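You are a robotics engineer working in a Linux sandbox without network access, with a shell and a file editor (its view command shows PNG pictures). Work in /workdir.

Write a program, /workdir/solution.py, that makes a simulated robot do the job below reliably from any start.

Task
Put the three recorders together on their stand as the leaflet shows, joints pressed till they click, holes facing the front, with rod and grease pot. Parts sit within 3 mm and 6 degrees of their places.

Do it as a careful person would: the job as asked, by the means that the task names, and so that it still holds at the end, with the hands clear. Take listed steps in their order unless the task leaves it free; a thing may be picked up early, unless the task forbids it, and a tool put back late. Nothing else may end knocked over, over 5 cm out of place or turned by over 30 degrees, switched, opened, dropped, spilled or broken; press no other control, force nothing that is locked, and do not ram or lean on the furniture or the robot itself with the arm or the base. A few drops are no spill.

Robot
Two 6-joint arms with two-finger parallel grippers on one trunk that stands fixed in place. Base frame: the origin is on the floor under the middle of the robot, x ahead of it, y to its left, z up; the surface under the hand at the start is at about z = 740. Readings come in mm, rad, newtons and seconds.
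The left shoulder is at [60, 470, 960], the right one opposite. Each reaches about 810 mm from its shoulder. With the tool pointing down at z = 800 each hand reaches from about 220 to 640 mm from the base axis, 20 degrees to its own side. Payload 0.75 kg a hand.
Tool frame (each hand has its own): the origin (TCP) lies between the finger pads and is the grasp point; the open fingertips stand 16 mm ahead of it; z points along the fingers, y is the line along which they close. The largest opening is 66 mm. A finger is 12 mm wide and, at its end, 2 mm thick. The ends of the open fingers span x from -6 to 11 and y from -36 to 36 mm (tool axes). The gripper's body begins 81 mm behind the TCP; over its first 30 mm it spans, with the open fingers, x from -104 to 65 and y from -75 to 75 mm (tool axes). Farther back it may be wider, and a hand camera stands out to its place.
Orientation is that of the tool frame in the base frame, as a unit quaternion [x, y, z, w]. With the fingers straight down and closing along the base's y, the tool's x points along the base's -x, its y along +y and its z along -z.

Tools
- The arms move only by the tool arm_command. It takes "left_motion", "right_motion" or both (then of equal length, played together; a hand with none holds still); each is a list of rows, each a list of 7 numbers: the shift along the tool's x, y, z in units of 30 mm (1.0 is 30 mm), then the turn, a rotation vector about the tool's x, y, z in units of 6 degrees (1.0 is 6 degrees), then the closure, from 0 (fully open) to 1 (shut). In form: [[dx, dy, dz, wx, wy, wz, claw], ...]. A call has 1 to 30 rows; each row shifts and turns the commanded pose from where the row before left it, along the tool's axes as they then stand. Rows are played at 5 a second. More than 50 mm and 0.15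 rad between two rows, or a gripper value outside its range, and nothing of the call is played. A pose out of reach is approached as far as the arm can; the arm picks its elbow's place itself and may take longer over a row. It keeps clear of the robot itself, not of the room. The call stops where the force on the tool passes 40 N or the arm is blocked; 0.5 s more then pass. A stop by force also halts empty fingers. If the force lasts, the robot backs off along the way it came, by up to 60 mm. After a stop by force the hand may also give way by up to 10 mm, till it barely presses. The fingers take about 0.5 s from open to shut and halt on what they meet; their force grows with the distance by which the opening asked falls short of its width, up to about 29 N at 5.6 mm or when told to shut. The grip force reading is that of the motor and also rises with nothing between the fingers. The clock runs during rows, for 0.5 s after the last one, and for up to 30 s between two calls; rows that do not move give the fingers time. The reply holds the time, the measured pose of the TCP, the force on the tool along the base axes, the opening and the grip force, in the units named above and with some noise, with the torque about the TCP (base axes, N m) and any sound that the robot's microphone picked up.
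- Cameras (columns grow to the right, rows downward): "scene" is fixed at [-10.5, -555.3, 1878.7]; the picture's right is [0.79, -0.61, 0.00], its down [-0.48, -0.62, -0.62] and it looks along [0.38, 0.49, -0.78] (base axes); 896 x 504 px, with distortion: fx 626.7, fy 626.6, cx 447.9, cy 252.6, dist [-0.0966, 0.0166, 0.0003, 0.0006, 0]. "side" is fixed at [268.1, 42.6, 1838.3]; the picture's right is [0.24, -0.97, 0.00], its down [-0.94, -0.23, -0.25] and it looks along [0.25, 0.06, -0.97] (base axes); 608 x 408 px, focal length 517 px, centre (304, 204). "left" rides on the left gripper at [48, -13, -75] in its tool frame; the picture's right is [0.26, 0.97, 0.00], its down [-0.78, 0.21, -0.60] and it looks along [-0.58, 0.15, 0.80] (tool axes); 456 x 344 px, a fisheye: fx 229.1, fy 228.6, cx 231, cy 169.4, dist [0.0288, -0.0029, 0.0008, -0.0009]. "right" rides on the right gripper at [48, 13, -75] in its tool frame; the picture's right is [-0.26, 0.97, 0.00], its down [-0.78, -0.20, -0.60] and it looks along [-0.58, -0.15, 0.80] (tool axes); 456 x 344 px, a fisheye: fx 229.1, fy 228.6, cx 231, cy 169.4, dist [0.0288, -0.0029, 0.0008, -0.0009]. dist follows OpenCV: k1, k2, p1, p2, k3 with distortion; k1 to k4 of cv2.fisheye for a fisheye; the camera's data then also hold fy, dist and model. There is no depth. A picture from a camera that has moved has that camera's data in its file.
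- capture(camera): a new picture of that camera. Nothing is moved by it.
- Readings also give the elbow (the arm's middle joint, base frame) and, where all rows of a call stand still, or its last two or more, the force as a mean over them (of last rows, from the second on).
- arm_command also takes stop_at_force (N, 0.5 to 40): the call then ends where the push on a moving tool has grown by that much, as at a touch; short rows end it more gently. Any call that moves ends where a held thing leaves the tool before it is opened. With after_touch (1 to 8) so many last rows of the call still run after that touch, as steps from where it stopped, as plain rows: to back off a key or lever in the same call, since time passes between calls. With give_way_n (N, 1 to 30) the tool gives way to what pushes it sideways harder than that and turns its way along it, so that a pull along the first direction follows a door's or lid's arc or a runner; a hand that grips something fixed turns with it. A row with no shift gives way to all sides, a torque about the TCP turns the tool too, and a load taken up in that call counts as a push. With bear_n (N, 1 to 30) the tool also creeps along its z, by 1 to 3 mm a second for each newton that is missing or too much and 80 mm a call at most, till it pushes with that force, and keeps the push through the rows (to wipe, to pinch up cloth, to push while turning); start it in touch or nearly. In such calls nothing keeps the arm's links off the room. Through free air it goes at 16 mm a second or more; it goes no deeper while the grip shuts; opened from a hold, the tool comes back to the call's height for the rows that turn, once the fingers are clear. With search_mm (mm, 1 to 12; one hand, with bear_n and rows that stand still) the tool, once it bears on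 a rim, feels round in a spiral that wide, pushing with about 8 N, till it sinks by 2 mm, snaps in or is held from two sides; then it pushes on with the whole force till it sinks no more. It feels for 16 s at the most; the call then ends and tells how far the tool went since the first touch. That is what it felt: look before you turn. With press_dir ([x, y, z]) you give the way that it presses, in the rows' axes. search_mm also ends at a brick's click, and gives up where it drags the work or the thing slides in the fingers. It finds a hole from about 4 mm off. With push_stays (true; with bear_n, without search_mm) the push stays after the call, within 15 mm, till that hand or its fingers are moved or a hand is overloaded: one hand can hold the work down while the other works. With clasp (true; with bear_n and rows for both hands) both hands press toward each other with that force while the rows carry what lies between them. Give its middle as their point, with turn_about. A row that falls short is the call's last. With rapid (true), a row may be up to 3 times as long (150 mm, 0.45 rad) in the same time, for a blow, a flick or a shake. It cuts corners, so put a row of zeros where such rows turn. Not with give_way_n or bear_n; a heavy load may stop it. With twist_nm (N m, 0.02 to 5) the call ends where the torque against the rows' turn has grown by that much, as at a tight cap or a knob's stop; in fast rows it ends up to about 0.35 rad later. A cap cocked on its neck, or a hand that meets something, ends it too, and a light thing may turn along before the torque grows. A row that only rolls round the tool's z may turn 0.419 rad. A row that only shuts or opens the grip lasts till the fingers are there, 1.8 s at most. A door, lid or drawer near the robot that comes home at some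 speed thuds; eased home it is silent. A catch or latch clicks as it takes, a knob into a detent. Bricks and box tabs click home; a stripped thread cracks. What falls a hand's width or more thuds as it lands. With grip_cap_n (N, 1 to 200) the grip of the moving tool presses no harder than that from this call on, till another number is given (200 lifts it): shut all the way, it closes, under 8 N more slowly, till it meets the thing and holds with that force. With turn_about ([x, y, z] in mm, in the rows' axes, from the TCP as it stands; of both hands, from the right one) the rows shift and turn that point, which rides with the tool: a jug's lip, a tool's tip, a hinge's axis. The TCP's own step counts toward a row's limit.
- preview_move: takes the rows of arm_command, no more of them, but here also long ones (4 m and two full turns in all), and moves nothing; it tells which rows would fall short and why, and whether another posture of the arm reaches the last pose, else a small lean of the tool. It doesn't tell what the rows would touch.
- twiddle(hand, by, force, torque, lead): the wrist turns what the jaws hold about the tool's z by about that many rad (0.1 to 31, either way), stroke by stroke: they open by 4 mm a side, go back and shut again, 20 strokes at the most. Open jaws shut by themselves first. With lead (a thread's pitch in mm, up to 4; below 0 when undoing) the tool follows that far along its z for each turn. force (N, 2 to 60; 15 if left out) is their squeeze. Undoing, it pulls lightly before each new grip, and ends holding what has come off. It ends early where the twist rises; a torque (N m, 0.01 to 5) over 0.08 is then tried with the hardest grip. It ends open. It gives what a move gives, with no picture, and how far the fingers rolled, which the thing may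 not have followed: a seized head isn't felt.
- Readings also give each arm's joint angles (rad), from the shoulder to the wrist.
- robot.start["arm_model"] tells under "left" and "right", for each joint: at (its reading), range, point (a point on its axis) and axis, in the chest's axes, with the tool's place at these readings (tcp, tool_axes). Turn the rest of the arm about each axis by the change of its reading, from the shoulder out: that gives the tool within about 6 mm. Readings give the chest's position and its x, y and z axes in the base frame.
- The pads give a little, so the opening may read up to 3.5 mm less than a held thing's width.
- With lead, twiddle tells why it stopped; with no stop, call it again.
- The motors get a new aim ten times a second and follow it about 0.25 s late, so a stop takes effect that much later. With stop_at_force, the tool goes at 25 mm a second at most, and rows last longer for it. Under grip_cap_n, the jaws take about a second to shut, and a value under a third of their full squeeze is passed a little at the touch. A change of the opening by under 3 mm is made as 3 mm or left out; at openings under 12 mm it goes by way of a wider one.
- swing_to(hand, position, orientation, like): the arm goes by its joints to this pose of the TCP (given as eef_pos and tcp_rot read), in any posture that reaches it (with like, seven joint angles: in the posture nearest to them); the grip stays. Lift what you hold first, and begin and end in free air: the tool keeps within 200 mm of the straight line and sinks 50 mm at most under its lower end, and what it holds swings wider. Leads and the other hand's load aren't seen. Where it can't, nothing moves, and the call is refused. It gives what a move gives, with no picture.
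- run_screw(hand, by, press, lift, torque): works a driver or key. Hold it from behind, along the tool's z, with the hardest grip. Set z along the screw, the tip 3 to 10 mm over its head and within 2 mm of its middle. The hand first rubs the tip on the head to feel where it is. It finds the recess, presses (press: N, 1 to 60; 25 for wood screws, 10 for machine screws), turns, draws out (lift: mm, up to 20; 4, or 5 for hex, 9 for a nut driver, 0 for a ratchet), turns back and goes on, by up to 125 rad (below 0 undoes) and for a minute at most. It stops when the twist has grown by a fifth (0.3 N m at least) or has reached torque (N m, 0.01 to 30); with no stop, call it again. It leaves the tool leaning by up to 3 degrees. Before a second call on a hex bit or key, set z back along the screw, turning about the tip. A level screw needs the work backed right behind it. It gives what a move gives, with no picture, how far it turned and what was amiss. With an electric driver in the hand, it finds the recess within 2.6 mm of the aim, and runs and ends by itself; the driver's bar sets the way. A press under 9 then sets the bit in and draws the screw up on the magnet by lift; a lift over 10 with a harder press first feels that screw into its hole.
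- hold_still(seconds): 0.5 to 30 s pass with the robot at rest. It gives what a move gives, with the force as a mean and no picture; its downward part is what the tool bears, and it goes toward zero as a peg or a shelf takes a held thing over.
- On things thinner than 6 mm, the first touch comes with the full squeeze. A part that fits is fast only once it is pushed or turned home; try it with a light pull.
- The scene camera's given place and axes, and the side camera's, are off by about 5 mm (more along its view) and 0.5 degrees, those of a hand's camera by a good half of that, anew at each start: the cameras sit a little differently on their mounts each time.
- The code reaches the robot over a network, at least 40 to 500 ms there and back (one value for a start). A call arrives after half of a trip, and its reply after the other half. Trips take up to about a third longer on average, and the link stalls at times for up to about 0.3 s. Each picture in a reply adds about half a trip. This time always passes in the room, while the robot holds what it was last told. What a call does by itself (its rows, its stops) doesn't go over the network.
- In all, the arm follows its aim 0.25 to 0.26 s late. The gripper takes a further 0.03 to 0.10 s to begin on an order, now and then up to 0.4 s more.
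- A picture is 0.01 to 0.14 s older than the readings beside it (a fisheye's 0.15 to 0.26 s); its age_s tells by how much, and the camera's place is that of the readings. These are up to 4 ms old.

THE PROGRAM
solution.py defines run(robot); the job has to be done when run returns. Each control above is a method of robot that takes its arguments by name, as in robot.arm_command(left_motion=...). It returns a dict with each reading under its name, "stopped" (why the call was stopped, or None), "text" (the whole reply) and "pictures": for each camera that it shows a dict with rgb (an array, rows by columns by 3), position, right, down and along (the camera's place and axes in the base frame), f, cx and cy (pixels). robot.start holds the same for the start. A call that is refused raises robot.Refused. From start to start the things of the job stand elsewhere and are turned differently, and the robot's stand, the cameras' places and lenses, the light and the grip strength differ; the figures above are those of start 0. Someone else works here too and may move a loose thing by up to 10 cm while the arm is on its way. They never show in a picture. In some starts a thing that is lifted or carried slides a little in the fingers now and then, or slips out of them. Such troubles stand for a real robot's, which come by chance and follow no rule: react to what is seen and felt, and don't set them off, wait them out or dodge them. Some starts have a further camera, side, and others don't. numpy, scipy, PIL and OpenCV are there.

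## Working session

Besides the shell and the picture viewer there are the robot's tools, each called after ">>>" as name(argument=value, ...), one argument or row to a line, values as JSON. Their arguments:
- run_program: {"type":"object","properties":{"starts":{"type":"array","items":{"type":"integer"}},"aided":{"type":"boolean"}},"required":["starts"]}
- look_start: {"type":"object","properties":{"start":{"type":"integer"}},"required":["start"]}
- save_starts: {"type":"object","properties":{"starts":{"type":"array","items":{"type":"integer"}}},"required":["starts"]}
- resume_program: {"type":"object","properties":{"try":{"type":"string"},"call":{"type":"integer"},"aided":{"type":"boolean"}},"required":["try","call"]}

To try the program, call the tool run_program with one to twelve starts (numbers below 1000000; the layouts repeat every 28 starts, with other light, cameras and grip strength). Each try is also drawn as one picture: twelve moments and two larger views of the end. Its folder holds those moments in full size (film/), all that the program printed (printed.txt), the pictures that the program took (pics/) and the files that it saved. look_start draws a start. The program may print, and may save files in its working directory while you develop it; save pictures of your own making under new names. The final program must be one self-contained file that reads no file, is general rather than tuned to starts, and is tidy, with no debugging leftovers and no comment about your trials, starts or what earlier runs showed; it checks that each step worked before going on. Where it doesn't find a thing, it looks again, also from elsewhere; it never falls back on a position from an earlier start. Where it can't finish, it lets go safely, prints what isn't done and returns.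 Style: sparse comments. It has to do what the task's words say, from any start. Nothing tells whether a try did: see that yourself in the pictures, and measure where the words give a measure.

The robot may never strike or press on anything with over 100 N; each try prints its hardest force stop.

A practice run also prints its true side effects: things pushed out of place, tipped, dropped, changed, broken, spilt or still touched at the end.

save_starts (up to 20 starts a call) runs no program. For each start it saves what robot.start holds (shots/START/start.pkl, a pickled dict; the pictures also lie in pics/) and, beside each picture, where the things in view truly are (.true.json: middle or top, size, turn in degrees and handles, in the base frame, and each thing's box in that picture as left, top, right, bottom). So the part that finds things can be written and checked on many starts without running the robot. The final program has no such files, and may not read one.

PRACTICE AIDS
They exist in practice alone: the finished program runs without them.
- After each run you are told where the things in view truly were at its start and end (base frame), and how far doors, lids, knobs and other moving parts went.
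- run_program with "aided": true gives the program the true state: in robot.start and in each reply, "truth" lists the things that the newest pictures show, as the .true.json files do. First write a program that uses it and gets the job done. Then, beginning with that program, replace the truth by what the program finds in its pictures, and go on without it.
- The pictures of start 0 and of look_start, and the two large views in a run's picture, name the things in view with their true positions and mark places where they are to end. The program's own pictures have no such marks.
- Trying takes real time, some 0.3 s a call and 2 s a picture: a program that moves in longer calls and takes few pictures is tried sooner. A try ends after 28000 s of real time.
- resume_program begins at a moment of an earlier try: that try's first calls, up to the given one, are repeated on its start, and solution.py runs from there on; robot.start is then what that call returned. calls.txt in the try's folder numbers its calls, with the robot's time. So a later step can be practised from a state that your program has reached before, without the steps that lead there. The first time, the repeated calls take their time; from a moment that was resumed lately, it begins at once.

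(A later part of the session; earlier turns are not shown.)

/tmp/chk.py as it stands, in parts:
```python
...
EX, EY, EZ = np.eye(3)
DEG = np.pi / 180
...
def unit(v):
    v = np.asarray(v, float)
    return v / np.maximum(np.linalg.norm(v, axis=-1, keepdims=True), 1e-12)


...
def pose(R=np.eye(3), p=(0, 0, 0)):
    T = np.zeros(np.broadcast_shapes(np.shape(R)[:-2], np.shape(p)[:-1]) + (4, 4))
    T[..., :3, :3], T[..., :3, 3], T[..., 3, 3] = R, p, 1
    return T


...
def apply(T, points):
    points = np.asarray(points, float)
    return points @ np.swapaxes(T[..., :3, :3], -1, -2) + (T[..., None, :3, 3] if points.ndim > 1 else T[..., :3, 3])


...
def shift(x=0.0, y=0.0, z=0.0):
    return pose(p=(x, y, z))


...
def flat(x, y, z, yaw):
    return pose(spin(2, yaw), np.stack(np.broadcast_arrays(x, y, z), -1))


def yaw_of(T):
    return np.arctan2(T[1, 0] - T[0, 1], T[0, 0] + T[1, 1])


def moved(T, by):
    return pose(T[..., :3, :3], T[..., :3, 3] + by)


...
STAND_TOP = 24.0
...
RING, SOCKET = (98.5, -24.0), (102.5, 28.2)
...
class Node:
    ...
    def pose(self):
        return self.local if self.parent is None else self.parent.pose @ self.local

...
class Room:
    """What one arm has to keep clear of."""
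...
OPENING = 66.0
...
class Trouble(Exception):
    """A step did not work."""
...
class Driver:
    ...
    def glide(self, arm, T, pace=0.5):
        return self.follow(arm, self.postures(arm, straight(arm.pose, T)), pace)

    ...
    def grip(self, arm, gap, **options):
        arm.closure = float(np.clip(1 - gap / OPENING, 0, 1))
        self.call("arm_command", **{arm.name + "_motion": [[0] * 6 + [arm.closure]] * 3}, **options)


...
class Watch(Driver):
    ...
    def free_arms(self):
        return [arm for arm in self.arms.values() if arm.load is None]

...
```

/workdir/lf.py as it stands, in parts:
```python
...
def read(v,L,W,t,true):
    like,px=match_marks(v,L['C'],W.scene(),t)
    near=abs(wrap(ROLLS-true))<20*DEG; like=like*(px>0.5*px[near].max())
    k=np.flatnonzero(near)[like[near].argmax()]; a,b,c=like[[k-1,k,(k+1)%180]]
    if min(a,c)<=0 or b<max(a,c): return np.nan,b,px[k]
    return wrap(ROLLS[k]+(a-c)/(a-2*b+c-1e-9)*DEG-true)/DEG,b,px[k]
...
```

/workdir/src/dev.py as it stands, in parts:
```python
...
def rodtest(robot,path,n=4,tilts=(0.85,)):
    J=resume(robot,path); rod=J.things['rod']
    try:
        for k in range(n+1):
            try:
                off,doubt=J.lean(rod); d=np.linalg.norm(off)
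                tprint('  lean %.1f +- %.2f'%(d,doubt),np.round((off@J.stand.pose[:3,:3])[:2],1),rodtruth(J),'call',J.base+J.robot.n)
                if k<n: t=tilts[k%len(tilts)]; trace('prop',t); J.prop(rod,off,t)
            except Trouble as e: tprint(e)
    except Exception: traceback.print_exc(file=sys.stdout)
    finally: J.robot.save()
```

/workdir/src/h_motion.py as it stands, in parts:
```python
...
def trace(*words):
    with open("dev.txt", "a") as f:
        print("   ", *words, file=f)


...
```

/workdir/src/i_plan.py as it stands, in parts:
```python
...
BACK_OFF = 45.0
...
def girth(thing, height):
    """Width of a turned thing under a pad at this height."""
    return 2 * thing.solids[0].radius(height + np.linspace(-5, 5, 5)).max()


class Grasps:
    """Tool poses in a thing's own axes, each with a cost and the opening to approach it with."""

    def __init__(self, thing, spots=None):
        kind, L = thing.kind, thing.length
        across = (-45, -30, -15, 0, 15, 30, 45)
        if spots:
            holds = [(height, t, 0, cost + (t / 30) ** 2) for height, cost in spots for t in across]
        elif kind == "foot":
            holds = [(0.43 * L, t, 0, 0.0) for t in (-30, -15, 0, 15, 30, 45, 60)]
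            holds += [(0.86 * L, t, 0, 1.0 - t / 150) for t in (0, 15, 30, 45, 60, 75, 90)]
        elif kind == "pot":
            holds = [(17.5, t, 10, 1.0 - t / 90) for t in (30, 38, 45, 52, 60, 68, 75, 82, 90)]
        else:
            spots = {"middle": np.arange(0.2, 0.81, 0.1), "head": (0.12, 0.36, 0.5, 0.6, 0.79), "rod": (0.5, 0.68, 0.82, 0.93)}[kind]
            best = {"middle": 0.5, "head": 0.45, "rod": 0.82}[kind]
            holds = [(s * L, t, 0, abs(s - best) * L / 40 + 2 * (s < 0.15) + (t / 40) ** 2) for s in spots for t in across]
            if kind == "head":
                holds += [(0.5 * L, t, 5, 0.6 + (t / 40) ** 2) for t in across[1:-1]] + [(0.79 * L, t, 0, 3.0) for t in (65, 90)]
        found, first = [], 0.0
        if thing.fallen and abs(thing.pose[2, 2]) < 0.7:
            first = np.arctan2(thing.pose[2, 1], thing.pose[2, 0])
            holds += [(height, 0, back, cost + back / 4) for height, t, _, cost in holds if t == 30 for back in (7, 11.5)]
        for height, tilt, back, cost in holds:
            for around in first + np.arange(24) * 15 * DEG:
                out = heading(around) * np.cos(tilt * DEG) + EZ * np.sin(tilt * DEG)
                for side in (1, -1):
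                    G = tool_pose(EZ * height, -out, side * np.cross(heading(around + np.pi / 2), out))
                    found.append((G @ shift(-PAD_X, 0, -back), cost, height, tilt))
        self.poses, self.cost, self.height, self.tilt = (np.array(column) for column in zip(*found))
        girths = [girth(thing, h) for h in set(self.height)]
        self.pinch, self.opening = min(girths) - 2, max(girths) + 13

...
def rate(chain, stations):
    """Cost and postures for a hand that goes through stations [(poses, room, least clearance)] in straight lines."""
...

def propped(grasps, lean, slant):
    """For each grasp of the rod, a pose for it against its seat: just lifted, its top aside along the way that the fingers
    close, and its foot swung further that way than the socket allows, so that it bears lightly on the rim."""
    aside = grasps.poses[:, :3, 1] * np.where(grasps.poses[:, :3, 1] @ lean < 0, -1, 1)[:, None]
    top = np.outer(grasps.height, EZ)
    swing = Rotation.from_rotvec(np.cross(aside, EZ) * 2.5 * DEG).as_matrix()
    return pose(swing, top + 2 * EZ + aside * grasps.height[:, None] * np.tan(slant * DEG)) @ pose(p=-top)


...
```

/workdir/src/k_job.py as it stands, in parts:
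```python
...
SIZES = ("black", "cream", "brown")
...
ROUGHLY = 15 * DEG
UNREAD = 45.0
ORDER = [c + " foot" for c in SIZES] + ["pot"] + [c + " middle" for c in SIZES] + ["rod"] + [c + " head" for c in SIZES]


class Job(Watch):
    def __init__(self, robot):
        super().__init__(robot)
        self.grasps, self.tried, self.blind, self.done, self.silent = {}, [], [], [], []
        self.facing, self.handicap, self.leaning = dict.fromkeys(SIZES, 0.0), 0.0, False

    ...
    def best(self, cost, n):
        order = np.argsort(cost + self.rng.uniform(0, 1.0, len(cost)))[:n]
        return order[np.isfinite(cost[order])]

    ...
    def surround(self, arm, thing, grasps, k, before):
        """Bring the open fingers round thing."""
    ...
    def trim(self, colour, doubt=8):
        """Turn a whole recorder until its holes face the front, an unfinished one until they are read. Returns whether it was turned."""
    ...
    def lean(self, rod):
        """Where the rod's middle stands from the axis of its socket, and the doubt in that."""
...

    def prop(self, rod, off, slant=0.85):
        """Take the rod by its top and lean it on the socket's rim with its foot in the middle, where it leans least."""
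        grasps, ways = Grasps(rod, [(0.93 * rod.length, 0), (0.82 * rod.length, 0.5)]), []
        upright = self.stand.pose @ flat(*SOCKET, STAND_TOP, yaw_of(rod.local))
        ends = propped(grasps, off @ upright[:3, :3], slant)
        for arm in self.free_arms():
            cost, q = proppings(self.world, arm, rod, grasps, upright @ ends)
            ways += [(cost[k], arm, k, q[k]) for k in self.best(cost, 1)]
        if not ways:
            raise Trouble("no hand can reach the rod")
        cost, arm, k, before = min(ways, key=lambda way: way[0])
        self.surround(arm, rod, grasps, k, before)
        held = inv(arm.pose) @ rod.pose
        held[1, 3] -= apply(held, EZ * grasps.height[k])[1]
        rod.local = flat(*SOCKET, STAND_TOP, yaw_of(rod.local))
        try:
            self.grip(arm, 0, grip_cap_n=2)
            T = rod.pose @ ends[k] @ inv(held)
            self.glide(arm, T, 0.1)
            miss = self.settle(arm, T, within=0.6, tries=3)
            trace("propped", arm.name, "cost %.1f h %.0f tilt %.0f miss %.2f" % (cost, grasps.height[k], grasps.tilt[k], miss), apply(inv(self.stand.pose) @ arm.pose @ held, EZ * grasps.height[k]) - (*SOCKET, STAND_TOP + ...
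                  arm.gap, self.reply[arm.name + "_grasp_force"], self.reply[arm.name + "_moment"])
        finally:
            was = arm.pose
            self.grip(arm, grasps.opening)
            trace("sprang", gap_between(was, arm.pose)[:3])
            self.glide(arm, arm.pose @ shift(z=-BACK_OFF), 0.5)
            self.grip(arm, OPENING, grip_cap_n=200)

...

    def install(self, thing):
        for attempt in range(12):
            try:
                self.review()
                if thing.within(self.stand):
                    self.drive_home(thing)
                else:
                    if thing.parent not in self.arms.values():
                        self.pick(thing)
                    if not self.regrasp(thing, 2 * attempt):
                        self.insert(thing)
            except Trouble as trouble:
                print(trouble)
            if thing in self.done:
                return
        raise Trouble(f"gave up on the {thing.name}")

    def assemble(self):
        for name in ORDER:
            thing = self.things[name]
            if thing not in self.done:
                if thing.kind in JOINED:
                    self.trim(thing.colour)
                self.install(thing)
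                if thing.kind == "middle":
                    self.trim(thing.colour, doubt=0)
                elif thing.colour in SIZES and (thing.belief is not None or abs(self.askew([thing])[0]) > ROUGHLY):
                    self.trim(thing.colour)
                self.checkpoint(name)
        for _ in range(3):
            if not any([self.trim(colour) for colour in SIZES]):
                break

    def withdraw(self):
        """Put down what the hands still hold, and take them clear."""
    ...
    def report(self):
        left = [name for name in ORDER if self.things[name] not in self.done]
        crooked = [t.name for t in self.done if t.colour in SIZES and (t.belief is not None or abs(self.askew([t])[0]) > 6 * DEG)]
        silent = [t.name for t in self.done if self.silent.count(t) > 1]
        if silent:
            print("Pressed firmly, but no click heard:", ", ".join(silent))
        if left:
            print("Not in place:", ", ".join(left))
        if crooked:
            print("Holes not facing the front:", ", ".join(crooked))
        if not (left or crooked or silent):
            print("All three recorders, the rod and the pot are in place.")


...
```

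```bash
cd /workdir && cat src/h_motion.py && sed -n 1,140p src/j_watch.py
```

```text
from g_room import *

# ---------------------------------------------------------------- moving the arms

OPENING = 66.0
SAG = np.array([0, 0.12, 0.12, 0.5, 0.5, 0.5]) * DEG
FRICTION = np.array([0.12, 0.2, 0.1, 0.1, 0.1, 0.1]) * DEG
GIVE = np.array([0.3, 0.2, 0.22, 0.7, 0.7, 0.7]) * DEG


def trace(*words):
    with open("dev.txt", "a") as f:
        print("   ", *words, file=f)


class Trouble(Exception):
    """A step did not work."""


class NoWay(Trouble):
    """No clear way was found."""


def straight(A, B, step=4.0):
    """Poses along the straight way from A to B."""
    D = gap_between(A, B)
    n = int(max(np.linalg.norm(D[:3]), 150 * np.linalg.norm(D[3:])) / step) + 1
    return np.array([A @ twist(D * k / n) for k in range(n + 1)])


def unloaded(arm, q):
    """The aim that holds the arm's own weight at q."""
    return q - SAG * arm.nominal.weight(q)


def friction(arm, q):
    """How far a joint's aim has to lead before the joint turns."""
    return FRICTION + 0.08 * DEG * np.abs(arm.nominal.weight(q))


class Driver:
    """Sends rows that allow for the arms' sag and friction, and keeps the world up to date."""

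    def __init__(self, robot):
        self.robot = robot
        self.world = World(robot.start)
        self.rng = np.random.default_rng(0)
        self.reply, self.heard = robot.start, []

    def call(self, name, **arguments):
        try:
            self.reply = getattr(self.robot, name)(**arguments)
        except self.robot.Refused as refusal:
            raise Trouble(f"{name} was refused: {refusal}")
        self.world.note(self.reply)
        if self.reply.get("heard"):
            self.heard.append(self.reply["heard"])
            trace("heard", self.reply["heard"])
        if "out of reach" in self.reply["text"]:
            trace("SHORT", [l for l in self.reply["text"].split("\n") if "out of reach" in l])
        if self.reply.get("stopped"):
            trace("STOPPED", self.reply["stopped"])
        return self.reply

    def check_grip(self, arm):
        thing = arm.load
        if thing is not None and arm.closure == 1 and arm.gap < 0.4 * arm.span:
            self.world.hand_on(thing, None)
            arm.load, thing.last, thing.local, thing.fallen = None, thing.middle, None, True
            raise Trouble(f"the {thing.name} slipped out of the {arm.name} hand")

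    def capture(self, camera):
        return self.world.view(camera, self.robot.capture(camera=camera)["pictures"][camera])

    def conclude(self, arm, aim):
        """Take stock after a move. Returns why it was stopped, if it was."""
        stopped = self.reply["stopped"] or ("out of reach" if "out of reach" in self.reply["text"] else None)
        arm.lean = (arm.q if stopped else aim) - unloaded(arm, arm.q)
        for each in self.world.arms.values():
            self.check_grip(each)
        return stopped

    def send(self, arm, aims, **options):
        """One call that takes the motors' aim through aims."""
        poses = arm.nominal.forward(np.array([unloaded(arm, arm.q) + arm.lean, *aims]))
        rows = []
        for A, B in zip(poses, poses[1:]):
            step = gap_between(A, B)
            n = int(max(np.linalg.norm(step[:3]) / 49, np.linalg.norm(step[3:]) / 0.147)) + 1
            way = [A @ twist(step * k / n) for k in range(n + 1)]
            rows += [[*(gap_between(a, b) / spread(30, 6)), arm.closure] for a, b in zip(way, way[1:])]
        self.call("arm_command", **{arm.name + "_motion": rows}, **options)
        return self.conclude(arm, aims[-1])

    def play(self, arm, postures, swing=False):
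        """Move through free air, leaning on each joint's friction in the direction that it turns."""
        before, lean, aims = arm.q, arm.lean, []
        for a, b in zip([before, *postures], postures):
            limit = friction(arm, b)
            lean = np.clip(lean + limit * (b - a) / (0.06 * DEG), -limit, limit)
            aims.append(unloaded(arm, b) + lean)
        if swing:
            T, like = arm.nominal.forward(aims[-1]), np.insert(aims[-1], 2, 0)
            self.call("swing_to", hand=arm.name, position=list(T[:3, 3]), orientation=list(Rotation.from_matrix(T[:3, :3]).as_quat()), like=list(like))
            stopped = self.conclude(arm, aims[-1])
        else:
            stopped = self.send(arm, aims)
        slid = ((arm.q - before) * lean > 0.2 * DEG * limit) & (not stopped)
        arm.lean = np.where(slid, lean, np.clip(arm.lean, -limit, limit))
        for q in postures[:np.abs(np.array(postures) - arm.q).max(1).argmin() + 1]:
            if not arm.trail or np.abs(q - arm.trail[0]) @ REACHES > 30:
                arm.trail = [q, *arm.trail[:150]]
        if len(postures) > 8 or swing:
            trace("END", "swing" if swing else "rows", arm.name, "%.1f" % np.linalg.norm((arm.nominal.forward(postures[-1]) - arm.read)[:3, 3]), *np.round((arm.q - postures[-1]) / DEG, 2), *np.round(arm.nominal.weight(arm.q) - arm.nominal.weight(before), 2))
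        return stopped

    def bear(self, arm, T, more):
        """In contact: steer towards the pose T and push down by so many newtons more."""
        torque = arm.chain.jacobian(arm.q, arm.pose[:3, 3])[2] * more / 1000
        aim = unloaded(arm, arm.q) + arm.lean
        step = self.postures(arm, T[None])[1] - arm.q - GIVE * torque
        return self.send(arm, [aim + step / 2] + [aim + step] * 3)

    def relax(self, arm):
        aim = unloaded(arm, arm.q)
        self.send(arm, [aim + arm.lean * share for share in np.linspace(1, 0, int(np.abs(arm.lean).max() / DEG) + 3)[1:]])

    def follow(self, arm, path, pace=1.0):
        """Run along a chain of postures. Rows can't pass a straight wrist: that stretch is swung by the joints."""
        path = np.concatenate([np.linspace(a, b, int(np.abs(b - a).max() / 0.03) + 2)[1:] for a, b in zip(path, path[1:])])
        bent = np.flatnonzero(np.abs(path[:, 4]) > WRIST_BEND - 0.03)
        cuts = [b for a, b in zip(bent, bent[1:]) if path[a, 4] * path[b, 4] < 0]
        for k, piece in enumerate(np.split(path, cuts)):
            if k < len(cuts):
                piece = piece[:np.flatnonzero(np.abs(piece[:, 4]) > WRIST_BEND - 0.03)[-1] + 1]
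            stopped = k and self.play(arm, piece[:1], swing=True) or self.run_along(arm, piece, pace)
            if stopped:
                return stopped
        return None

    def run_along(self, arm, path, pace):
        """Play close postures as rows, easing in and out. pace 1 is about 170 mm a second."""
        path = np.r_[[arm.q], path]
        poses = arm.nominal.forward(path)
        steps = np.array([gap_between(A, B) for A, B in zip(poses, poses[1:])])
        effort = np.max([np.linalg.norm(steps[:, :3], axis=1) / 34, np.linalg.norm(steps[:, 3:], axis=1) / 0.11,
                         np.abs(np.diff(path, axis=0)).max(1) / 0.2], 0)
        way = np.r_[0, np.cumsum(effort + 1e-9)] / pace
        n = int(way[-1] + 2.5)
        speed = np.minimum(np.minimum(np.arange(n) + 1, n - np.arange(n)), 2.5)
        times = np.cumsum(speed) / speed.sum() * way[-1]
        postures = np.array([np.interp(times, way, joint) for joint in path.T]).T
        for chunk in np.array_split(postures, (n - 1) // 27 + 1):
            stopped = self.play(arm, chunk)
            if stopped:
                return stopped
            if np.abs(arm.q - chunk[-1]).max() > 0.3:
                return "off the planned way"
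        return None

    def postures(self, arm, poses):
        """Postures along poses, on from the present one; small errors of the model cancel."""
        poses = poses @ inv(arm.pose) @ arm.chain.forward(arm.q)
        path = [arm.q]
        for T in poses:
            path.append(arm.chain.nearest(T, path[-1]))
        if arm.chain.slack(np.array(path)).min() < 0 or np.abs(np.diff(path, axis=0)).max() > 0.8:
            raise Trouble(f"the {arm.name} hand can't follow a straight line there")
        return path

    def glide(self, arm, T, pace=0.5):
        return self.follow(arm, self.postures(arm, straight(arm.pose, T)), pace)

    def settle(self, arm, T, point=(0, 0, 0), within=0.7, tries=7):
        """Correct until point (in the tool) is where the tool pose T puts it."""
        for k in range(tries + 1):
            off = np.linalg.norm(apply(arm.pose, point) - apply(T, point)) + 20 * np.linalg.norm(gap_between(arm.pose, T)[3:])
            if off < within + 0.25 * k or k == tries:
                return off
            if self.play(arm, self.postures(arm, straight(arm.pose, T, 12)[1:])[1:]):
                raise Trouble(f"the {arm.name} hand met something")

    def way_to(self, arm, goal):
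        """A clear way to a posture, or None. Rows can't bend a stretched elbow, so the joints do that first."""
        if arm.q[2] < ELBOW_BEND:
            trace("STRETCHED", arm.name, np.round(arm.q, 2))
            _, _, wrist, tool = arm.chain.links(arm.q)
            inward = unit(arm.chain.base[:3, 3] - wrist[:3, 3])
            self.play(arm, arm.chain.nearest(moved(tool, 6 * inward), arm.q)[None], swing=True)
        return Room(self.world, arm).route(arm.q, goal, self.rng, arm.trail)

    def travel(self, arm, goal, path=None):
        """Go to a posture by a clear way."""
        for _ in range(3):
            path = path or self.way_to(arm, goal)
            if path is None:
                break
            stopped, path = self.follow(arm, path), None
            if not stopped:
                arm.balked = 0
                return
            trace("travel", arm.name, stopped)
        arm.balked += 1
        if arm.balked > 15:
            raise RuntimeError(f"the {arm.name} arm is boxed in")
        raise NoWay(f"no clear way for the {arm.name} arm")

    def grip(self, arm, gap, **options):
        arm.closure = float(np.clip(1 - gap / OPENING, 0, 1))
        self.call("arm_command", **{arm.name + "_motion": [[0] * 6 + [arm.closure]] * 3}, **options)
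from i_plan import *

# ---------------------------------------------------------------- looking

BOARDS = ("leaflet", "long rest", "short rest", "stand")
LYING = pose(spin(0, -np.pi / 2))
ANY_ROLL = np.full(len(ROLLS), 1 / len(ROLLS))
SPOTS = ((480, 500), (480, -300), (480, 100), (380, 330), (380, -130), (620, 480), (620, -280), (400, 650), (400, -470), (650, 100))


def reading_distance(thing):
    return 125 if thing.kind == "head" else 125 * SCALES[thing.colour][0] + 25


class Watch(Driver):
    """Finds the things and keeps track of them."""

    def __init__(self, robot):
        super().__init__(robot)
        self.things, self.arms = self.world.things, self.world.arms
        self.stand = self.things["stand"]
        self.fixed = sorted(set(self.world.cameras) - set(HANDS))
        self.view = None

    def other(self, arm):
        return next(a for a in self.arms.values() if a is not arm)

    def free_arms(self):
        return [arm for arm in self.arms.values() if arm.load is None]

    def built(self, colour):
        return [thing for thing in self.things.values() if thing.colour == colour and thing.within(self.stand)]

    def missing(self):
        return [t for t in sorted(self.things.values(), key=lambda t: -t.reach) if t.local is None]

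    def park(self, arm):
        side = np.sign(arm.chain.base[1, 3])
        goal = arm.nominal.inverse(tool_pose((190, side * 250, 1090), -EZ, -heading(-side * 0.9)))[0]
        if np.abs(arm.q - goal).max() > 0.15:
            self.travel(arm, goal)

    def go(self, arm, goal):
        """Travel, after getting the other arm out of the way if need be."""
        other, path = self.other(arm), None
        if other.load is None:
            direct = np.linspace(arm.q, goal, 12)
            if (Room(self.world, arm).clear(direct) < np.minimum(30, Room(self.world, arm, alone=True).clear(direct)))[1:].any():
                self.park(other)
            path = self.way_to(arm, goal)
            if path is None:
                self.park(other)
        self.travel(arm, goal, path)

    def peek(self, views):
        """Look from the first of these (arm, posture) that there is a way to. Returns its arm."""
        for arm, q in views[:3]:
            try:
                self.go(arm, q)
            except NoWay:
                continue
            self.look(arm.name)
            return arm
        return None

    def candidates(self, survey, area):
        """Likely poses of a thing on the table, each with its score and doubt."""
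        thing, found = survey.thing, []
        yaws = np.arange(-120, -59, 10) if thing.name == "leaflet" else np.arange(0, 360, 15)
        ways = [(np.eye(4), yaws if thing.name in BOARDS else [0], spread((6, 6, 0.05), (0.02, 0.02, 3)))] if thing.stands else []
        if thing.fallen:
            ways += [(shift(0, -thing.length / 2, z) @ LYING, yaws, spread((6, 6, 2), (8, 0.1, 5))) for z in (0.9 * thing.radius, CRADLE_Z)]
        for resting, yaws, doubt in ways:
            A = adjoint(inv(resting))
            for score, (x, y, yaw) in survey.search(resting, np.array(yaws) * DEG, area):
                T = flat(x, y, TABLE_Z, yaw) @ resting
                raised = np.r_[unit(apply(inv(T), survey.eye) - thing.centre), 0, 0, 0] * 12 * thing.fallen
                found.append((score, T, A @ np.diag(doubt ** 2) @ A.T + np.outer(raised, raised)))
        found.sort(key=lambda f: -f[0])
        return [f for f in found[:3] if f[0] > max(0.15, found[0][0] - 0.15)]

    def locate(self, view, thing, area=None):
        """Search a picture for a thing on the table, and put it there if its edges bear that out."""
        world, survey = self.world, Survey(self.world, view, thing)
        area = area or (((720, 960), (-150, 450)) if thing.name == "leaflet" else ((270, 800), (-540, 740)))
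        found = self.candidates(survey, area)
        if found and thing.local is None:
            thing.last = found[0][1][:3, 3]
        if view.camera in self.fixed and thing.name not in BOARDS and not thing.known:
            trace("hint", view.camera, thing.name, [(round(f[0], 2), f[1][:2, 3]) for f in found])
            return False
        if thing is self.stand:
            found = [(score, T @ turn(2, a), doubt) for score, T, doubt in found[:2] for a in (0, np.pi)]
        before = thing.parent, thing.local, world.P.copy()
        rating, least = (survey.rating(thing.pose), np.prod(world.rehearse(view, thing))) if thing.known else (-1, 0)
        best = None
        for score, T, doubt in found:
            world.put(thing, None, T, doubt)
            count, share = world.rehearse(view, thing)
            trace("locate", view.camera, thing.name, "%.2f" % score, T[:2, 3], "%.0f" % (yaw_of(T) / DEG), count, "%.2f" % share, "was %.2f %.0f" % (rating, least))
            enough = 0.7 if thing.name == "leaflet" else 0.9
            if score > rating + 0.15 and score + share > enough and share >= 0.35 and count >= 12 and count * share > least:
                best, least = (T, doubt), count * share
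        thing.parent, thing.local, world.P = before
        if best is None:
            return False
        world.put(thing, None, *best)
        world.fit(view, {t for t in world.placed() if t.within(thing)})
        thing.doubted = False
        if thing.colour in SCALES:
            thing.belief = ANY_ROLL
        return True

    def face_round(self, view):
        """The stand's board looks the same from both ends: let its pegs decide."""
        borne = []
        for _ in range(2):
            self.stand.local = self.stand.local @ turn(2, np.pi)
            borne.append(self.world.rehearse(view, self.stand))
        if np.prod(borne[0]) > np.prod(borne[1]) + 6 and borne[0][1] > 0.5:
            trace("FLIP", borne)
            self.world.put(self.stand, None, self.stand.local @ turn(2, np.pi), spread((4, 4, 0.05), (0.02, 0.02, 2)))
            self.world.fit(view, {self.stand})

    def look(self, camera):
        """Take a picture and learn from it."""
        self.view = view = self.capture(camera)
        held = {arm.load: arm.load.local for arm in self.arms.values() if arm.load is not None}
        report = self.world.fit(view)
        for thing, (count, share) in list(report.items()):
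            if share >= 0.35 and count >= 25:
                thing.doubted = False
            elif count >= 25 and thing.known and thing.name != "leaflet" and (thing is self.stand or not thing.within(self.stand)):
                report[thing] = self.refit(view, thing)
                if report[thing][1] < 0.35 and not any(thing.within(arm) for arm in self.arms.values()):
                    self.recheck(view, thing, share)
        for thing, before in held.items():
            slide = np.abs(gap_between(inv(before), inv(thing.local)) / spread(1, 1)).max()
            self.world.loosen(thing, spread(0, (0, 0, 0.5 * max(slide - 2.5, 0))))
        for thing, (count, share) in report.items():
```

```bash
cd /workdir && sed -n 140,355p src/j_watch.py; ls runs | tail -40; ls *.py
```

```text
        for thing, (count, share) in report.items():
            if share >= 0.35 and count >= 12 and thing.known and camera in HANDS and thing.colour in SCALES:
                self.read_marks(view, thing)

    def refit(self, view, thing):
        """A thing's edges weren't found: see whether it has slid a little."""
        before = self.world.P.copy()
        if thing.parent in self.arms.values():
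            self.unsettle(thing, 5)
        else:
            self.world.loosen(thing, spread((2.5, 2.5, 0), (0, 0, 1)) if thing.pose[2, 2] > 0.9 else spread((0.7, 0.7, 3), 0.5))
        count, share = self.world.fit(view, {thing}, 0.55).get(thing, (0, 0))
        if share < 0.55:
            self.world.P = before
        return count, share * (share >= 0.55)

    def recheck(self, view, thing, share):
        """A loose thing's edges weren't found nearby either: see whether it has been moved."""
        rating = Survey(self.world, view, thing).rating(thing.pose)
        trace("recheck", thing.name, round(rating, 2))
        x, y, _ = thing.middle
        if thing.parent is None and rating < 0.35:
            thing.doubted |= rating < 0.1 and share < 0.22
            self.locate(view, thing, ((x - 125, x + 125), (y - 125, y + 125)))
        elif rating < -0.3 and not thing.parent.doubted:
            thing.doubted = True

    def unsettle(self, thing, by, roll=2.0):
        """Allow for a held thing having slid in the fingers."""
        A = adjoint(inv(thing.local))
        self.world.loosen(thing, A @ np.diag((by * spread((1.0, 0.2, 1.0), (0.4, 1.2, 0.4))) ** 2) @ A.T)
        self.world.loosen(thing, spread(0, (0, 0, roll * by)))

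    def read_marks(self, view, thing):
        """Learn from a joint's holes which way it faces. thing.belief holds the odds until they are first found."""
        camera = self.world.cameras[view.camera]
        likeness, pixels = match_marks(view, camera.pose, self.world.scene(view.camera), thing)
        evidence = np.clip(25 * (likeness - 0.5), -3 * np.minimum(pixels / 180, 1) ** 2, 12) * np.minimum(pixels / 100, 1)
        if thing.belief is None and thing.within(self.stand) and evidence[np.abs(ROLLS) < 25 * DEG].max() < -1:
            thing.misses += 1
            trace("MISS", thing.name, thing.misses)
            if thing.misses > 1 and len(self.built(thing.colour)) == 1:
                thing.belief = ANY_ROLL
            elif thing.misses > 1 and thing.kind != "foot":
                self.world.loosen(self.things[thing.colour + " foot"], spread(0, (0, 0, 20)))
        if thing.belief is None:
            width = np.sqrt(self.world.doubt(thing, camera, thing.pose)[5, 5]) + 1.5 * DEG
            odds = np.exp(evidence) * (np.exp(-0.5 * (ROLLS / width) ** 2) + 0.03 * np.exp(-np.abs(ROLLS) / (6 * DEG)))
        else:
            odds = thing.belief = thing.belief * np.exp(evidence) / (thing.belief @ np.exp(evidence))
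        around = (odds.argmax() + np.arange(-3, 4)) % len(ROLLS)
        k = around[likeness[around].argmax()]
        beside = [k - 1, k, (k + 1) % len(ROLLS)]
        a, b, c = likeness[beside]
        if thing.name == getattr(self, "focus", None):
            trace("marks", thing.name, "px %.0f/%.0f at %.0f like %.2f odds %.2f" % (pixels[k], pixels.max(), ROLLS[k] / DEG, b, odds[around].sum() / odds.sum()))
        if evidence[k] < 3 or odds[around].sum() < 0.95 * odds.sum() or pixels[beside].min() < 0.5 * pixels[k] or b < max(a, c):
            return
        roll = ROLLS[k] + (a - c) / (a - 2 * b + c - 1e-9) * DEG
        if thing.belief is not None:
            self.world.reframe(thing, roll)
            self.world.loosen(thing, spread(0, (0, 0, 10)))
            thing.belief, roll = None, 0.0
        thing.misses = 0
        x, y, _ = apply(inv(thing.pose), camera.pose[:3, 3])
        z, across = np.mean([mark[0] for mark in marks(thing.colour, thing.kind)]), unit(np.array((-y, x)))
        sideways = across @ self.world.doubt(thing, camera, thing.pose @ shift(z=z))[:2, :2] @ across
        variance = 0.5 + 225 / pixels[k] + max(sideways - 0.15 ** 2, 0) / (thing.solids[0].radius(z) * DEG) ** 2
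        if thing.kind == "head":
            variance += 400 / pixels[k] + (np.arctan2(x, -y) / (20 * DEG)) ** 2 + (10 * max(0.9 - b, 0)) ** 2
        self.world.learn_roll(thing, camera, roll, np.sqrt(variance) * DEG)

    def sights(self, thing, belief, scope):
        """Close views of an upright joint, best first, given the odds of its rolls: (gain, arm, posture, roll that faces it)."""
        near, views = reading_distance(thing), []
        sides = yaw_of(thing.pose) - np.pi / 2 + np.array((-scope, scope))
        for arm in self.free_arms():
            point = apply(thing.pose, EZ * self.rng.choice([z for z, _, _ in marks(thing.colour, thing.kind)[-3:]]))
            cost, q, C = viewpoints(self.world, arm, point, (0.75 * near, 1.55 * near), (0, 50), 12, self.rng, 6000, sides, (-15, 30), 42)
            x, y, z = apply(inv(thing.pose), C[:, :3, 3] - point + thing.pose[:3, 3]).T
            side, distance = np.arctan2(x, -y), np.linalg.norm((x, y, z), axis=0)
            covered = belief / (1 + (wrap(ROLLS - side[:, None]) / ((28 if thing.kind == "head" else 36) * DEG)) ** 4)
            sharp = np.minimum(near / distance, 1.15) ** 2 * np.hypot(x, y) / distance / (1 + 0.03 * cost + 0.03 * np.abs(q - arm.q).max(1))
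            for k in np.argsort(-covered.sum(1) * sharp)[:40]:
                roll = side[k] + covered[k] @ wrap(ROLLS - side[k]) / covered[k].sum()
                shown = in_sight(self.world, arm, q[k], apply(thing.pose, mark_points(thing, roll)), 5).reshape(6, -1).all(0).mean()
                views.append((covered[k].sum() * sharp[k] * np.sqrt(shown), arm, q[k], side[k]))
        return sorted(views, key=lambda view: -view[0])

    def face(self, thing):
        """Look closely at the side of an upright joint where its holes most likely are. False if no such view is to be had."""
        views = self.sights(thing, np.abs(ROLLS) < DEG, 0.9) if thing.belief is None else self.sights(thing, thing.belief, np.pi)
        trace("face", thing.name, "held" if thing.parent in self.arms.values() else "stand" if thing.within(self.stand) else "table", *[("%.2f" % v[0], v[1].name) for v in views[:1]])
        least = 0.07 if thing.belief is not None else 0.35 if thing.parent in self.arms.values() or thing.kind == "foot" else 0.12
        self.focus = thing.name
        arm = self.peek([(arm, q) for gain, arm, q, _ in views if gain > least])
        self.focus = None
        return arm is not None

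    def show(self, thing):
        """Hold a joint up to the other hand's camera, in free air, to see which way it faces."""
        holder, n = thing.parent, 500
        arm, held = self.other(holder), inv(thing.local)
        scene = [(solids, inv(thing.pose) @ T) for solids, T in holder.scene()[:3]] + [(thing.solids, np.eye(4))]
        for _ in range(4):
            points = mark_points(thing, 0)
            side, rise, around, distance = self.rng.uniform((-0.8, -0.8, -np.pi, 0.8), (0.8, 0.8, np.pi, 1.4), (n, 4)).T
            facing = spin(2, side - np.pi / 2) @ spin(1, -np.pi / 2 - rise) @ spin(2, around)
            eyes = points[:, 2].mean() * EZ - facing[:, :, 2] * distance[:, None] * reading_distance(thing)
            G = pose(facing, eyes) @ turn(0, -12 * DEG) @ inv(self.world.cameras[arm.name].local)
            gain = (clearance(G, hand_balls(OPENING), scene, floor=False) > 15) * np.cos(side) * np.cos(rise) / distance ** 2
            for k in np.flatnonzero(gain):
                gain[k] *= (cast(scene, eyes[k], unit(points - eyes[k]))[0] > np.linalg.norm(points - eyes[k], axis=1) - 5).reshape(6, -1).all(0).mean()
            for k in np.argsort(-gain)[:8]:
                q = meeting(self.world, thing, {holder.name: held, arm.name: G[k]}, self.rng)[1] if gain[k] else None
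                if q:
                    trace("show", thing.name, "%.2f" % gain[k], np.round([side[k] / DEG, rise[k] / DEG]))
                    self.go(holder, q[holder.name][0])
                    self.go(arm, q[arm.name][0])
                    self.unsettle(thing, 0.7)
                    self.look(holder.name)
                    self.focus = thing.name
                    self.look(arm.name)
                    self.focus = None
                    break
            self.gauge(thing, 1.4 * DEG)
            if self.roll_doubt(thing) < 1.7 * DEG:
                break

    def roll_doubt(self, thing):
        return np.inf if thing.belief is not None else np.sqrt(self.world.doubt(thing, self.stand, thing.pose)[5, 5])

    def gauge(self, thing, within):
        """Look until it is known which way a joint faces; failing that, take the likeliest way."""
        for k in range(7):
            if not thing.known or self.roll_doubt(thing) < within or k >= 3 and thing.belief is None or not self.face(thing):
                break
        if thing.known and thing.belief is not None:
            k = np.argmax(1 / (1 + (wrap(ROLLS - ROLLS[:, None]) / (40 * DEG)) ** 2) @ thing.belief)
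            self.world.reframe(thing, ROLLS[k])
            thing.belief = np.roll(thing.belief, len(ROLLS) // 2 - k)

    def scan(self, things):
        for thing in things:
            if thing.local is None:
                self.locate(self.view, thing)

    def overlook(self, point):
        """Look down on a point of the table with a hand's camera. Returns whether that could be done."""
        for arm in sorted(self.arms.values(), key=lambda a: np.linalg.norm(a.chain.base[:3, 3] - point) + 1e3 * (a.load is not None)):
            cost, q, _ = viewpoints(self.world, arm, np.r_[point[:2], TABLE_Z], (250, 380), (45, 88), 32, self.rng, 600, above=(14, 22))
            if self.peek([(arm, q[k]) for k in np.argsort(cost + 0.4 * np.abs(q - arm.q).max(1) + self.rng.uniform(0, 1, len(q)))]):
                return True
        return False

    def find(self, things):
        """Look for things until all are found: where a picture last hinted at them, and all over the table."""
        for k, spot in enumerate(SPOTS * 2):
            lost = [t for t in things if t.local is None]
            if not lost:
                return
            if k % len(SPOTS) == 0 and any(t.last is None or k for t in lost):
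                for camera in self.fixed:
                    self.look(camera)
                    self.scan(lost)
            for thing in lost:
                if thing.local is None and thing.last is not None:
                    hint, thing.last = thing.last, None
                    if self.overlook(hint):
                        self.scan(lost)
            if any(t.local is None for t in lost) and self.overlook(np.r_[spot, TABLE_Z]):
                self.scan(lost)
        lost = [t.name for t in things if t.local is None]
        if lost:
            raise Trouble("not found: " + ", ".join(lost))

    def review(self):
        """Make sure of every thing that is missing or that a picture has cast doubt on."""
        for thing in sorted(self.world.placed(), key=lambda t: -t.reach):
            for _ in range(2):
                if thing.doubted and thing.known:
                    self.overlook(thing.middle)
            if thing.doubted and thing.known:
                trace("LOST", thing.name)
                thing.last, thing.fallen = thing.middle, thing.name not in BOARDS
                thing.parent, thing.local, thing.doubted = None, None, False
        self.find(self.missing())

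    def calibrate(self, arm, boards, distances, elevations):
        """Look at the boards from the postures that tell most about the arm's errors."""
        world, camera = self.world, self.world.cameras[arm.name]
        for thing in boards:
            cost, q, C = viewpoints(world, arm, thing.middle, distances, elevations, 32, self.rng, 400)
            gain = []
            for posture, eye in zip(q, C):
                J = np.zeros((6, world.n))
                J[:, arm.at.start:arm.at.start + 12] = np.c_[arm.chain.jacobian(posture, np.zeros(3)), adjoint(arm.chain.base)]
                J[:, camera.at] = adjoint(eye)
                A = adjoint(pose(p=-thing.middle)) @ (J - thing.jacobian(world.n)) / spread(0.5, 0.15)[:, None]
                gain.append(np.linalg.slogdet(np.eye(6) + A @ world.P @ A.T)[1])
            if self.peek([(arm, q[k]) for k in np.argsort(cost - gain + 0.4 * np.abs(q - arm.q).max(1))]) and thing is self.stand:
                self.face_round(self.view)

    def survey(self):
        for arm in self.arms.values():
            self.park(arm)
        for camera in self.fixed:
            self.look(camera)
            self.scan(self.missing())
        self.find([self.things[name] for name in BOARDS])
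        rests = {arm: self.things["short rest" if hand == "left" else "long rest"] for hand, arm in self.arms.items()}
        for arm, rest in rests.items():
            self.calibrate(arm, [rest, self.stand], (270, 330), (55, 88))
        self.review()
        for arm, rest in rests.items():
            self.calibrate(arm, [rest, self.stand, self.stand], (180, 260), (35, 88))
027_start72
027_start76
027_start78
028_start79
028_start80
028_start81
028_start82
029_start57
029_start60
029_start69
029_start83
030_start60
031_start60
032_start49
032_start60
033_start60
034_start101
034_start105
034_start88
034_start96
035_start103
035_start111
035_start85
035_start86
035_start97
035_start98
036_start84
036_start87
036_start89
036_start90
036_start91
036_start92
036_start94
037_start49
038_start49
039_start49
040_start49
041_start49
042_start49
043_start49
armfit.py
ba.py
build.py
dump.py
ed.py
ev.py
feas.py
fr.py
hd.py
hr.py
hw.py
hw2.py
hw3.py
hw4.py
lf.py
lfr.py
lfs.py
mont.py
mv.py
off.py
prof.py
pv.py
rel.py
rodlean.py
rolls.py
rp.py
shapes.py
sim.py
solution.py
st.py
st2.py
stretch.py
stub.py
stub2.py
sw.py
t.py
t2.py
t3.py
t4.py
t5.py
unw.py
yw.py
```

```bash
cd /workdir && python3 - <<'EOF'
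import re
p='src/i_plan.py'; s=open(p).read()
s=s[:s.index('def propped(')]+'''def nudgings(world, arm, rod, grasps, way):
    """Rate the grasps from which one open finger can push the rod's top that way."""
    ajar, parted, wide = (Room(world, arm, gap, skip=[rod], alone=True) for gap in (grasps.opening, grasps.opening + 14, OPENING))
    start, back = rod.pose @ grasps.poses, shift(z=-BACK_OFF)
    along = start[:, :3, 1] @ way
    end = np.where((along > 0)[:, None, None], start @ shift(y=16), start @ shift(y=-16))
    cost, q = rate(arm.chain, [(start @ back, wide, 4), (start, ajar, 4), (end, parted, 4), (end @ back, wide, 4)])
    return cost + grasps.cost + 30 * (1 - np.abs(along)), q[0]
'''
s=s.replace('def __init__(self, thing, spots=None):','def __init__(self, thing, spots=None, steep=()):')
s=s.replace('holds = [(height, t, 0, cost + (t / 30) ** 2) for height, cost in spots for t in across]',
 'holds = [(height, t, 0, cost + (t / 30) ** 2) for height, cost in spots for t in across]\n            holds += [(height, t, 0, cost + 2.5) for height, cost in spots for t in steep]')
open(p,'w').write(s)
p='src/k_job.py'; s=open(p).read()
a=s.index('    def prop(self'); b=s.index('    def install(self')
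s=s[:a]+'''    def tip_back(self, rod, off):
        """Push the rod's top with one open finger to just past upright."""
        grasps, ways = Grasps(rod, [(0.93 * rod.length, 0), (0.82 * rod.length, 0.5)], steep=(60, 75, 90)), []
        for arm in self.free_arms():
            cost, q = nudgings(self.world, arm, rod, grasps, -unit(off))
            ways += [(cost[k], arm, k, q[k]) for k in self.best(cost, 1)]
        if not ways:
            raise Trouble("no hand can reach the rod")
        cost, arm, k, before = min(ways, key=lambda way: way[0])
        self.surround(arm, rod, grasps, k, before)
        rod.local = flat(*SOCKET, STAND_TOP, yaw_of(rod.local))
        height, push = grasps.height[k], -np.sign(arm.pose[:3, 1] @ off) * arm.pose[:3, 1]
        end = apply(rod.pose, EZ * height) @ push + height * np.tan(0.8 * DEG) + (arm.gap - girth(rod, height)) / 2
        try:
            for _ in range(2):
                short = end - arm.pose[:3, 3] @ push
                if short > 0.7:
                    self.glide(arm, moved(arm.pose, short * push), 0.03)
            trace("nudged", arm.name, "cost %.1f h %.0f tilt %.0f along %.2f short %.1f" % (cost, height, grasps.tilt[k], -push @ unit(off), end - arm.pose[:3, 3] @ push))
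        finally:
            self.grip(arm, grasps.opening + 14)
            self.glide(arm, arm.pose @ shift(z=-BACK_OFF), 0.5)
            self.grip(arm, OPENING)

    def plumb(self):
        """The rod has play in its socket: nudge it until its middle, too, is near its place."""
        rod = self.things["rod"]
        for k in range(NUDGES + 1):
            try:
                off, doubt = self.lean(rod)
                self.leaning = np.linalg.norm(off)
                trace("lean %.1f +- %.2f" % (self.leaning, doubt))
                if self.leaning < min(2.4 + 0.05 * k, 2.7) or doubt > 1 or k == NUDGES:
                    return
                self.tip_back(rod, off)
            except Trouble as trouble:
                print(trouble)

'''+s[b:]
s=s.replace('UNREAD = 45.0\n','UNREAD = 45.0\nNUDGES = 10\n')
s=s.replace('dict.fromkeys(SIZES, 0.0), 0.0, False','dict.fromkeys(SIZES, 0.0), 0.0, 0.0')
s=s.replace('''            if not any([self.trim(colour) for colour in SIZES]):
                break
''','''            if not any([self.trim(colour) for colour in SIZES]):
                break
        self.plumb()
''')
s=s.replace('''        if not (left or crooked or silent):
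            print("All three recorders, the rod and the pot are in place.")''','''        if self.leaning > 3:
            print(f"The rod leans in its socket, its middle {self.leaning:.1f} mm off.")
        elif not (left or crooked or silent):
            print(f"All three recorders, the pot and the rod are in place (the rod's middle {self.leaning:.1f} mm off).")''')
open(p,'w').write(s)
p='src/dev.py'; s=open(p).read()
s=s.replace("t=tilts[k%len(tilts)]; trace('prop',t); J.prop(rod,off,t)","J.tip_back(rod,off)")
open(p,'w').write(s)
EOF
python3 build.py /workdir/cand.py; nproc; for r in runs/034_start88 runs/035_start8[56] runs/036_start8[479] runs/036_start9[0124]; do echo $r $(ls -lt --time-style=+%H:%M $r/pics | tail -1 | awk '{print $6}') $(ls -lt --time-style=+%H:%M $r/pics | sed -n 2p | awk '{print $6}') $(stat -c %y $r/printed.txt | cut -c12-16) $(wc -l < $r/calls.txt); done; ls runs/032_start49/*.pkl; grep checkpoint runs/032_start49/dev.txt | cut -c1-80; tail -3 runs/032_start49/calls.txt | cut -c1-200; cat feas.py
```

```text
/workdir/cand.py 2558 lines, widest 152
2
runs/034_start88 00:00 00:00 04:43 1094
runs/035_start85 00:00 00:00 05:23 751
runs/035_start86 00:00 00:00 05:20 776
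runs/036_start84 00:00 00:00 06:35 714
runs/036_start87 00:00 00:00 06:40 824
runs/036_start89 00:00 00:00 06:37 686
runs/036_start90 00:00 00:00 06:38 730
runs/036_start91 00:00 00:00 06:38 823
runs/036_start92 00:00 00:00 06:37 779
runs/036_start94 00:00 00:00 06:38 725
runs/032_start49/cp_black_foot.pkl
runs/032_start49/cp_black_head.pkl
runs/032_start49/cp_black_middle.pkl
runs/032_start49/cp_brown_foot.pkl
runs/032_start49/cp_brown_head.pkl
runs/032_start49/cp_brown_middle.pkl
runs/032_start49/cp_cream_foot.pkl
runs/032_start49/cp_cream_head.pkl
runs/032_start49/cp_cream_middle.pkl
runs/032_start49/cp_pot.pkl
runs/032_start49/cp_rod.pkl
runs/032_start49/cp_survey.pkl
runs/032_start49/log.pkl
runs/032_start49/looks.pkl
    == checkpoint survey call 38 clock 99.1 cpu 17 [stand [-7.5 -0.3 -0. ] tilt 
    == checkpoint black foot call 107 clock 213.7 cpu 34 [stand [-8.1 -0.5 -0. ]
    == checkpoint cream foot call 166 clock 323.4 cpu 44 [stand [-7.8 -0.7 -0. ]
    == checkpoint brown foot call 214 clock 437.3 cpu 61 [stand [-7.6 -1.  -0.1]
    == checkpoint pot call 257 clock 501.8 cpu 65 [stand [-8.2 -1.  -0.1] tilt 0
    == checkpoint black middle call 373 clock 748.2 cpu 92 [stand [-8.3 -0.6 -0.
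    == checkpoint cream middle call 448 clock 898.1 cpu 105 [stand [-8.3 -0.6 -0
    == checkpoint brown middle call 524 clock 1030.8 cpu 121 [stand [-8.  -0.6 -
    == checkpoint rod call 593 clock 1152.7 cpu 130 [stand [-7.8 -0.6 -0.1] tilt
    == checkpoint black head call 733 clock 1431.8 cpu 158 [stand [-7.8 -1.1 -0.
    == checkpoint cream head call 820 clock 1598.0 cpu 173 [stand [-7.5 -0.9 -0.
    == checkpoint brown head call 890 clock 1741.1 cpu 185 [stand [-7.6 -0.7 -0.
948 1857.0 s arm_command
949 1858.2 s swing_to
950 1862.2 s arm_command
import sys; sys.path.insert(0,'/workdir/src')
from dev import *
import json,glob,h_motion
def layout(s):
    start=pickle.load(open(f'/workdir/shots/{s}/start.pkl','rb')); T={}
    for f in glob.glob(f'/workdir/shots/{s}/pics/*.true.json'):
        d=json.load(open(f)); T.update(truths(d if isinstance(d,list) else d.get('things')))
    class R: pass
    r=R(); r.start=start; r.Refused=Exception
    J=Job(r); seed(J.world,T)
    for n,t in J.things.items():
        if t.local is None: J.world.put(t,None,flat(350,600 if 'short' in n or n in('pot','cream foot') else -400,740,0),spread(1,1))
    return J,T
def seat_it(J,t):
    base,place,_=J.seat(t); t.parent=base; t.local=inv(base.pose)@place
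if __name__=='__main__':
  k_job.trace=lambda *a:None
  for s in map(int,sys.argv[1:]):
    J,T=layout(s); out=[]
    for n in ORDER:
        t=J.things[n]; G=J.grasps[t]=Grasps(t)
        pl=[J.placings(a,t) for a in J.arms.values()]
        pk=[berths(J.world,a,t,t.pose,G)[0] for a in J.arms.values()]
        out.append('%4.1f/%4.1f'%(min(p.min() for p in pk),min(p.min() for p in pl)))
        seat_it(J,t)
    st=J.stand.pose; lf=J.things['leaflet'].pose
    print('%2d %4.0f %4.0f %4.0f lf %3.0f%s|'%(s,st[0,3],st[1,3],yaw_of(st)/DEG,lf[0,3],' ' if 'leaflet' in T else '?'),' '.join(out),flush=True)
```

```bash
cd /workdir && cat stub.py | head -60; echo ------; cat stub2.py | head -40; ls -ld --time-style=full-iso runs/03[4-7]_start* runs/043* | awk '{print $7,$9}'; ls --time-style=full-iso -l runs/036_start84 | head -12; cat rodlean.py
```

```text
import sys; sys.path.insert(0,'/workdir/src')
from dev import *
def run(robot):
    full(robot)
------
import sys; sys.path.insert(0,'/workdir/src')
from dev import *
def run(robot):
    full(robot,'/workdir/runs/032_start60/cp_pot.pkl')
04:37:11.810391333 runs/034_start101
04:34:48.062385270 runs/034_start105
04:44:09.542408953 runs/034_start88
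04:41:25.162402019 runs/034_start96
05:25:35.390513802 runs/035_start103
05:18:48.334496633 runs/035_start111
05:23:38.042508852 runs/035_start85
05:21:13.930502774 runs/035_start86
05:22:15.830505384 runs/035_start97
05:24:58.462512244 runs/035_start98
06:35:30.034690725 runs/036_start84
06:40:39.954703797 runs/036_start87
06:37:47.690696531 runs/036_start89
06:38:48.794699108 runs/036_start90
06:38:48.754699106 runs/036_start91
06:38:14.074697644 runs/036_start92
06:39:11.422700062 runs/036_start94
07:51:00.782881824 runs/037_start49
10:29:44.735283528 runs/043_start49
total 1500
-rw-r--r-- 1 agent agent   16392 1970-01-01 00:00:00.000000000 +0000 calls.txt
drwxr-xr-x 2 agent agent    4096 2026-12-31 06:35:29.458690700 +0000 film
-rw-r--r-- 1 agent agent 1366334 1970-01-01 00:00:00.000000000 +0000 film.png
drwxr-xr-x 2 agent agent   12288 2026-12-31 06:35:09.662775650 +0000 pics
-rw-r--r-- 1 agent agent      55 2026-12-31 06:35:13.874690043 +0000 printed.txt
-rw-r--r-- 1 agent agent  125436 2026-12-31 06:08:29.284499261 +0000 solution.py
import sys,glob; sys.path.insert(0,'src')
from dev import *
for d in sys.argv[1:]:
    try: L=list(looks(d))
    except Exception as e: print(d,e); continue
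    out=[];last=None;stand=None
    for l in L:
        T=l['truth']
        if 'stand' in T: stand=T['stand']
        if 'rod' in T and stand and T['rod']['tilt']<30:
            r=T['rod']; p=spin(2,-stand['yaw']*DEG)@(np.array(r['centre'])-stand['centre'])
            if np.hypot(*(p[:2]-SOCKET))>12: continue
            e=''
            if 'rod' in l['poses']:
                R=inv(l['poses']['stand'])@l['poses']['rod']; e='est foot %s mid %s'%(np.round(R[:2,3]-SOCKET,1),np.round(apply(R,EZ*112)[:2]-SOCKET,1))
            s=(tuple(r['centre']),r['tilt'],'rod' in l['held'])
            if s!=last: out.append('  #%d %s held=%d off %s z %d tilt %s yaw %s %s'%(l['n'],l['camera'],s[2],np.round(p[:2]-SOCKET,1),r['centre'][2],r['tilt'],r.get('yaw'),e))
            last=s
    print(d); print('\n'.join(out[-8:]))
```

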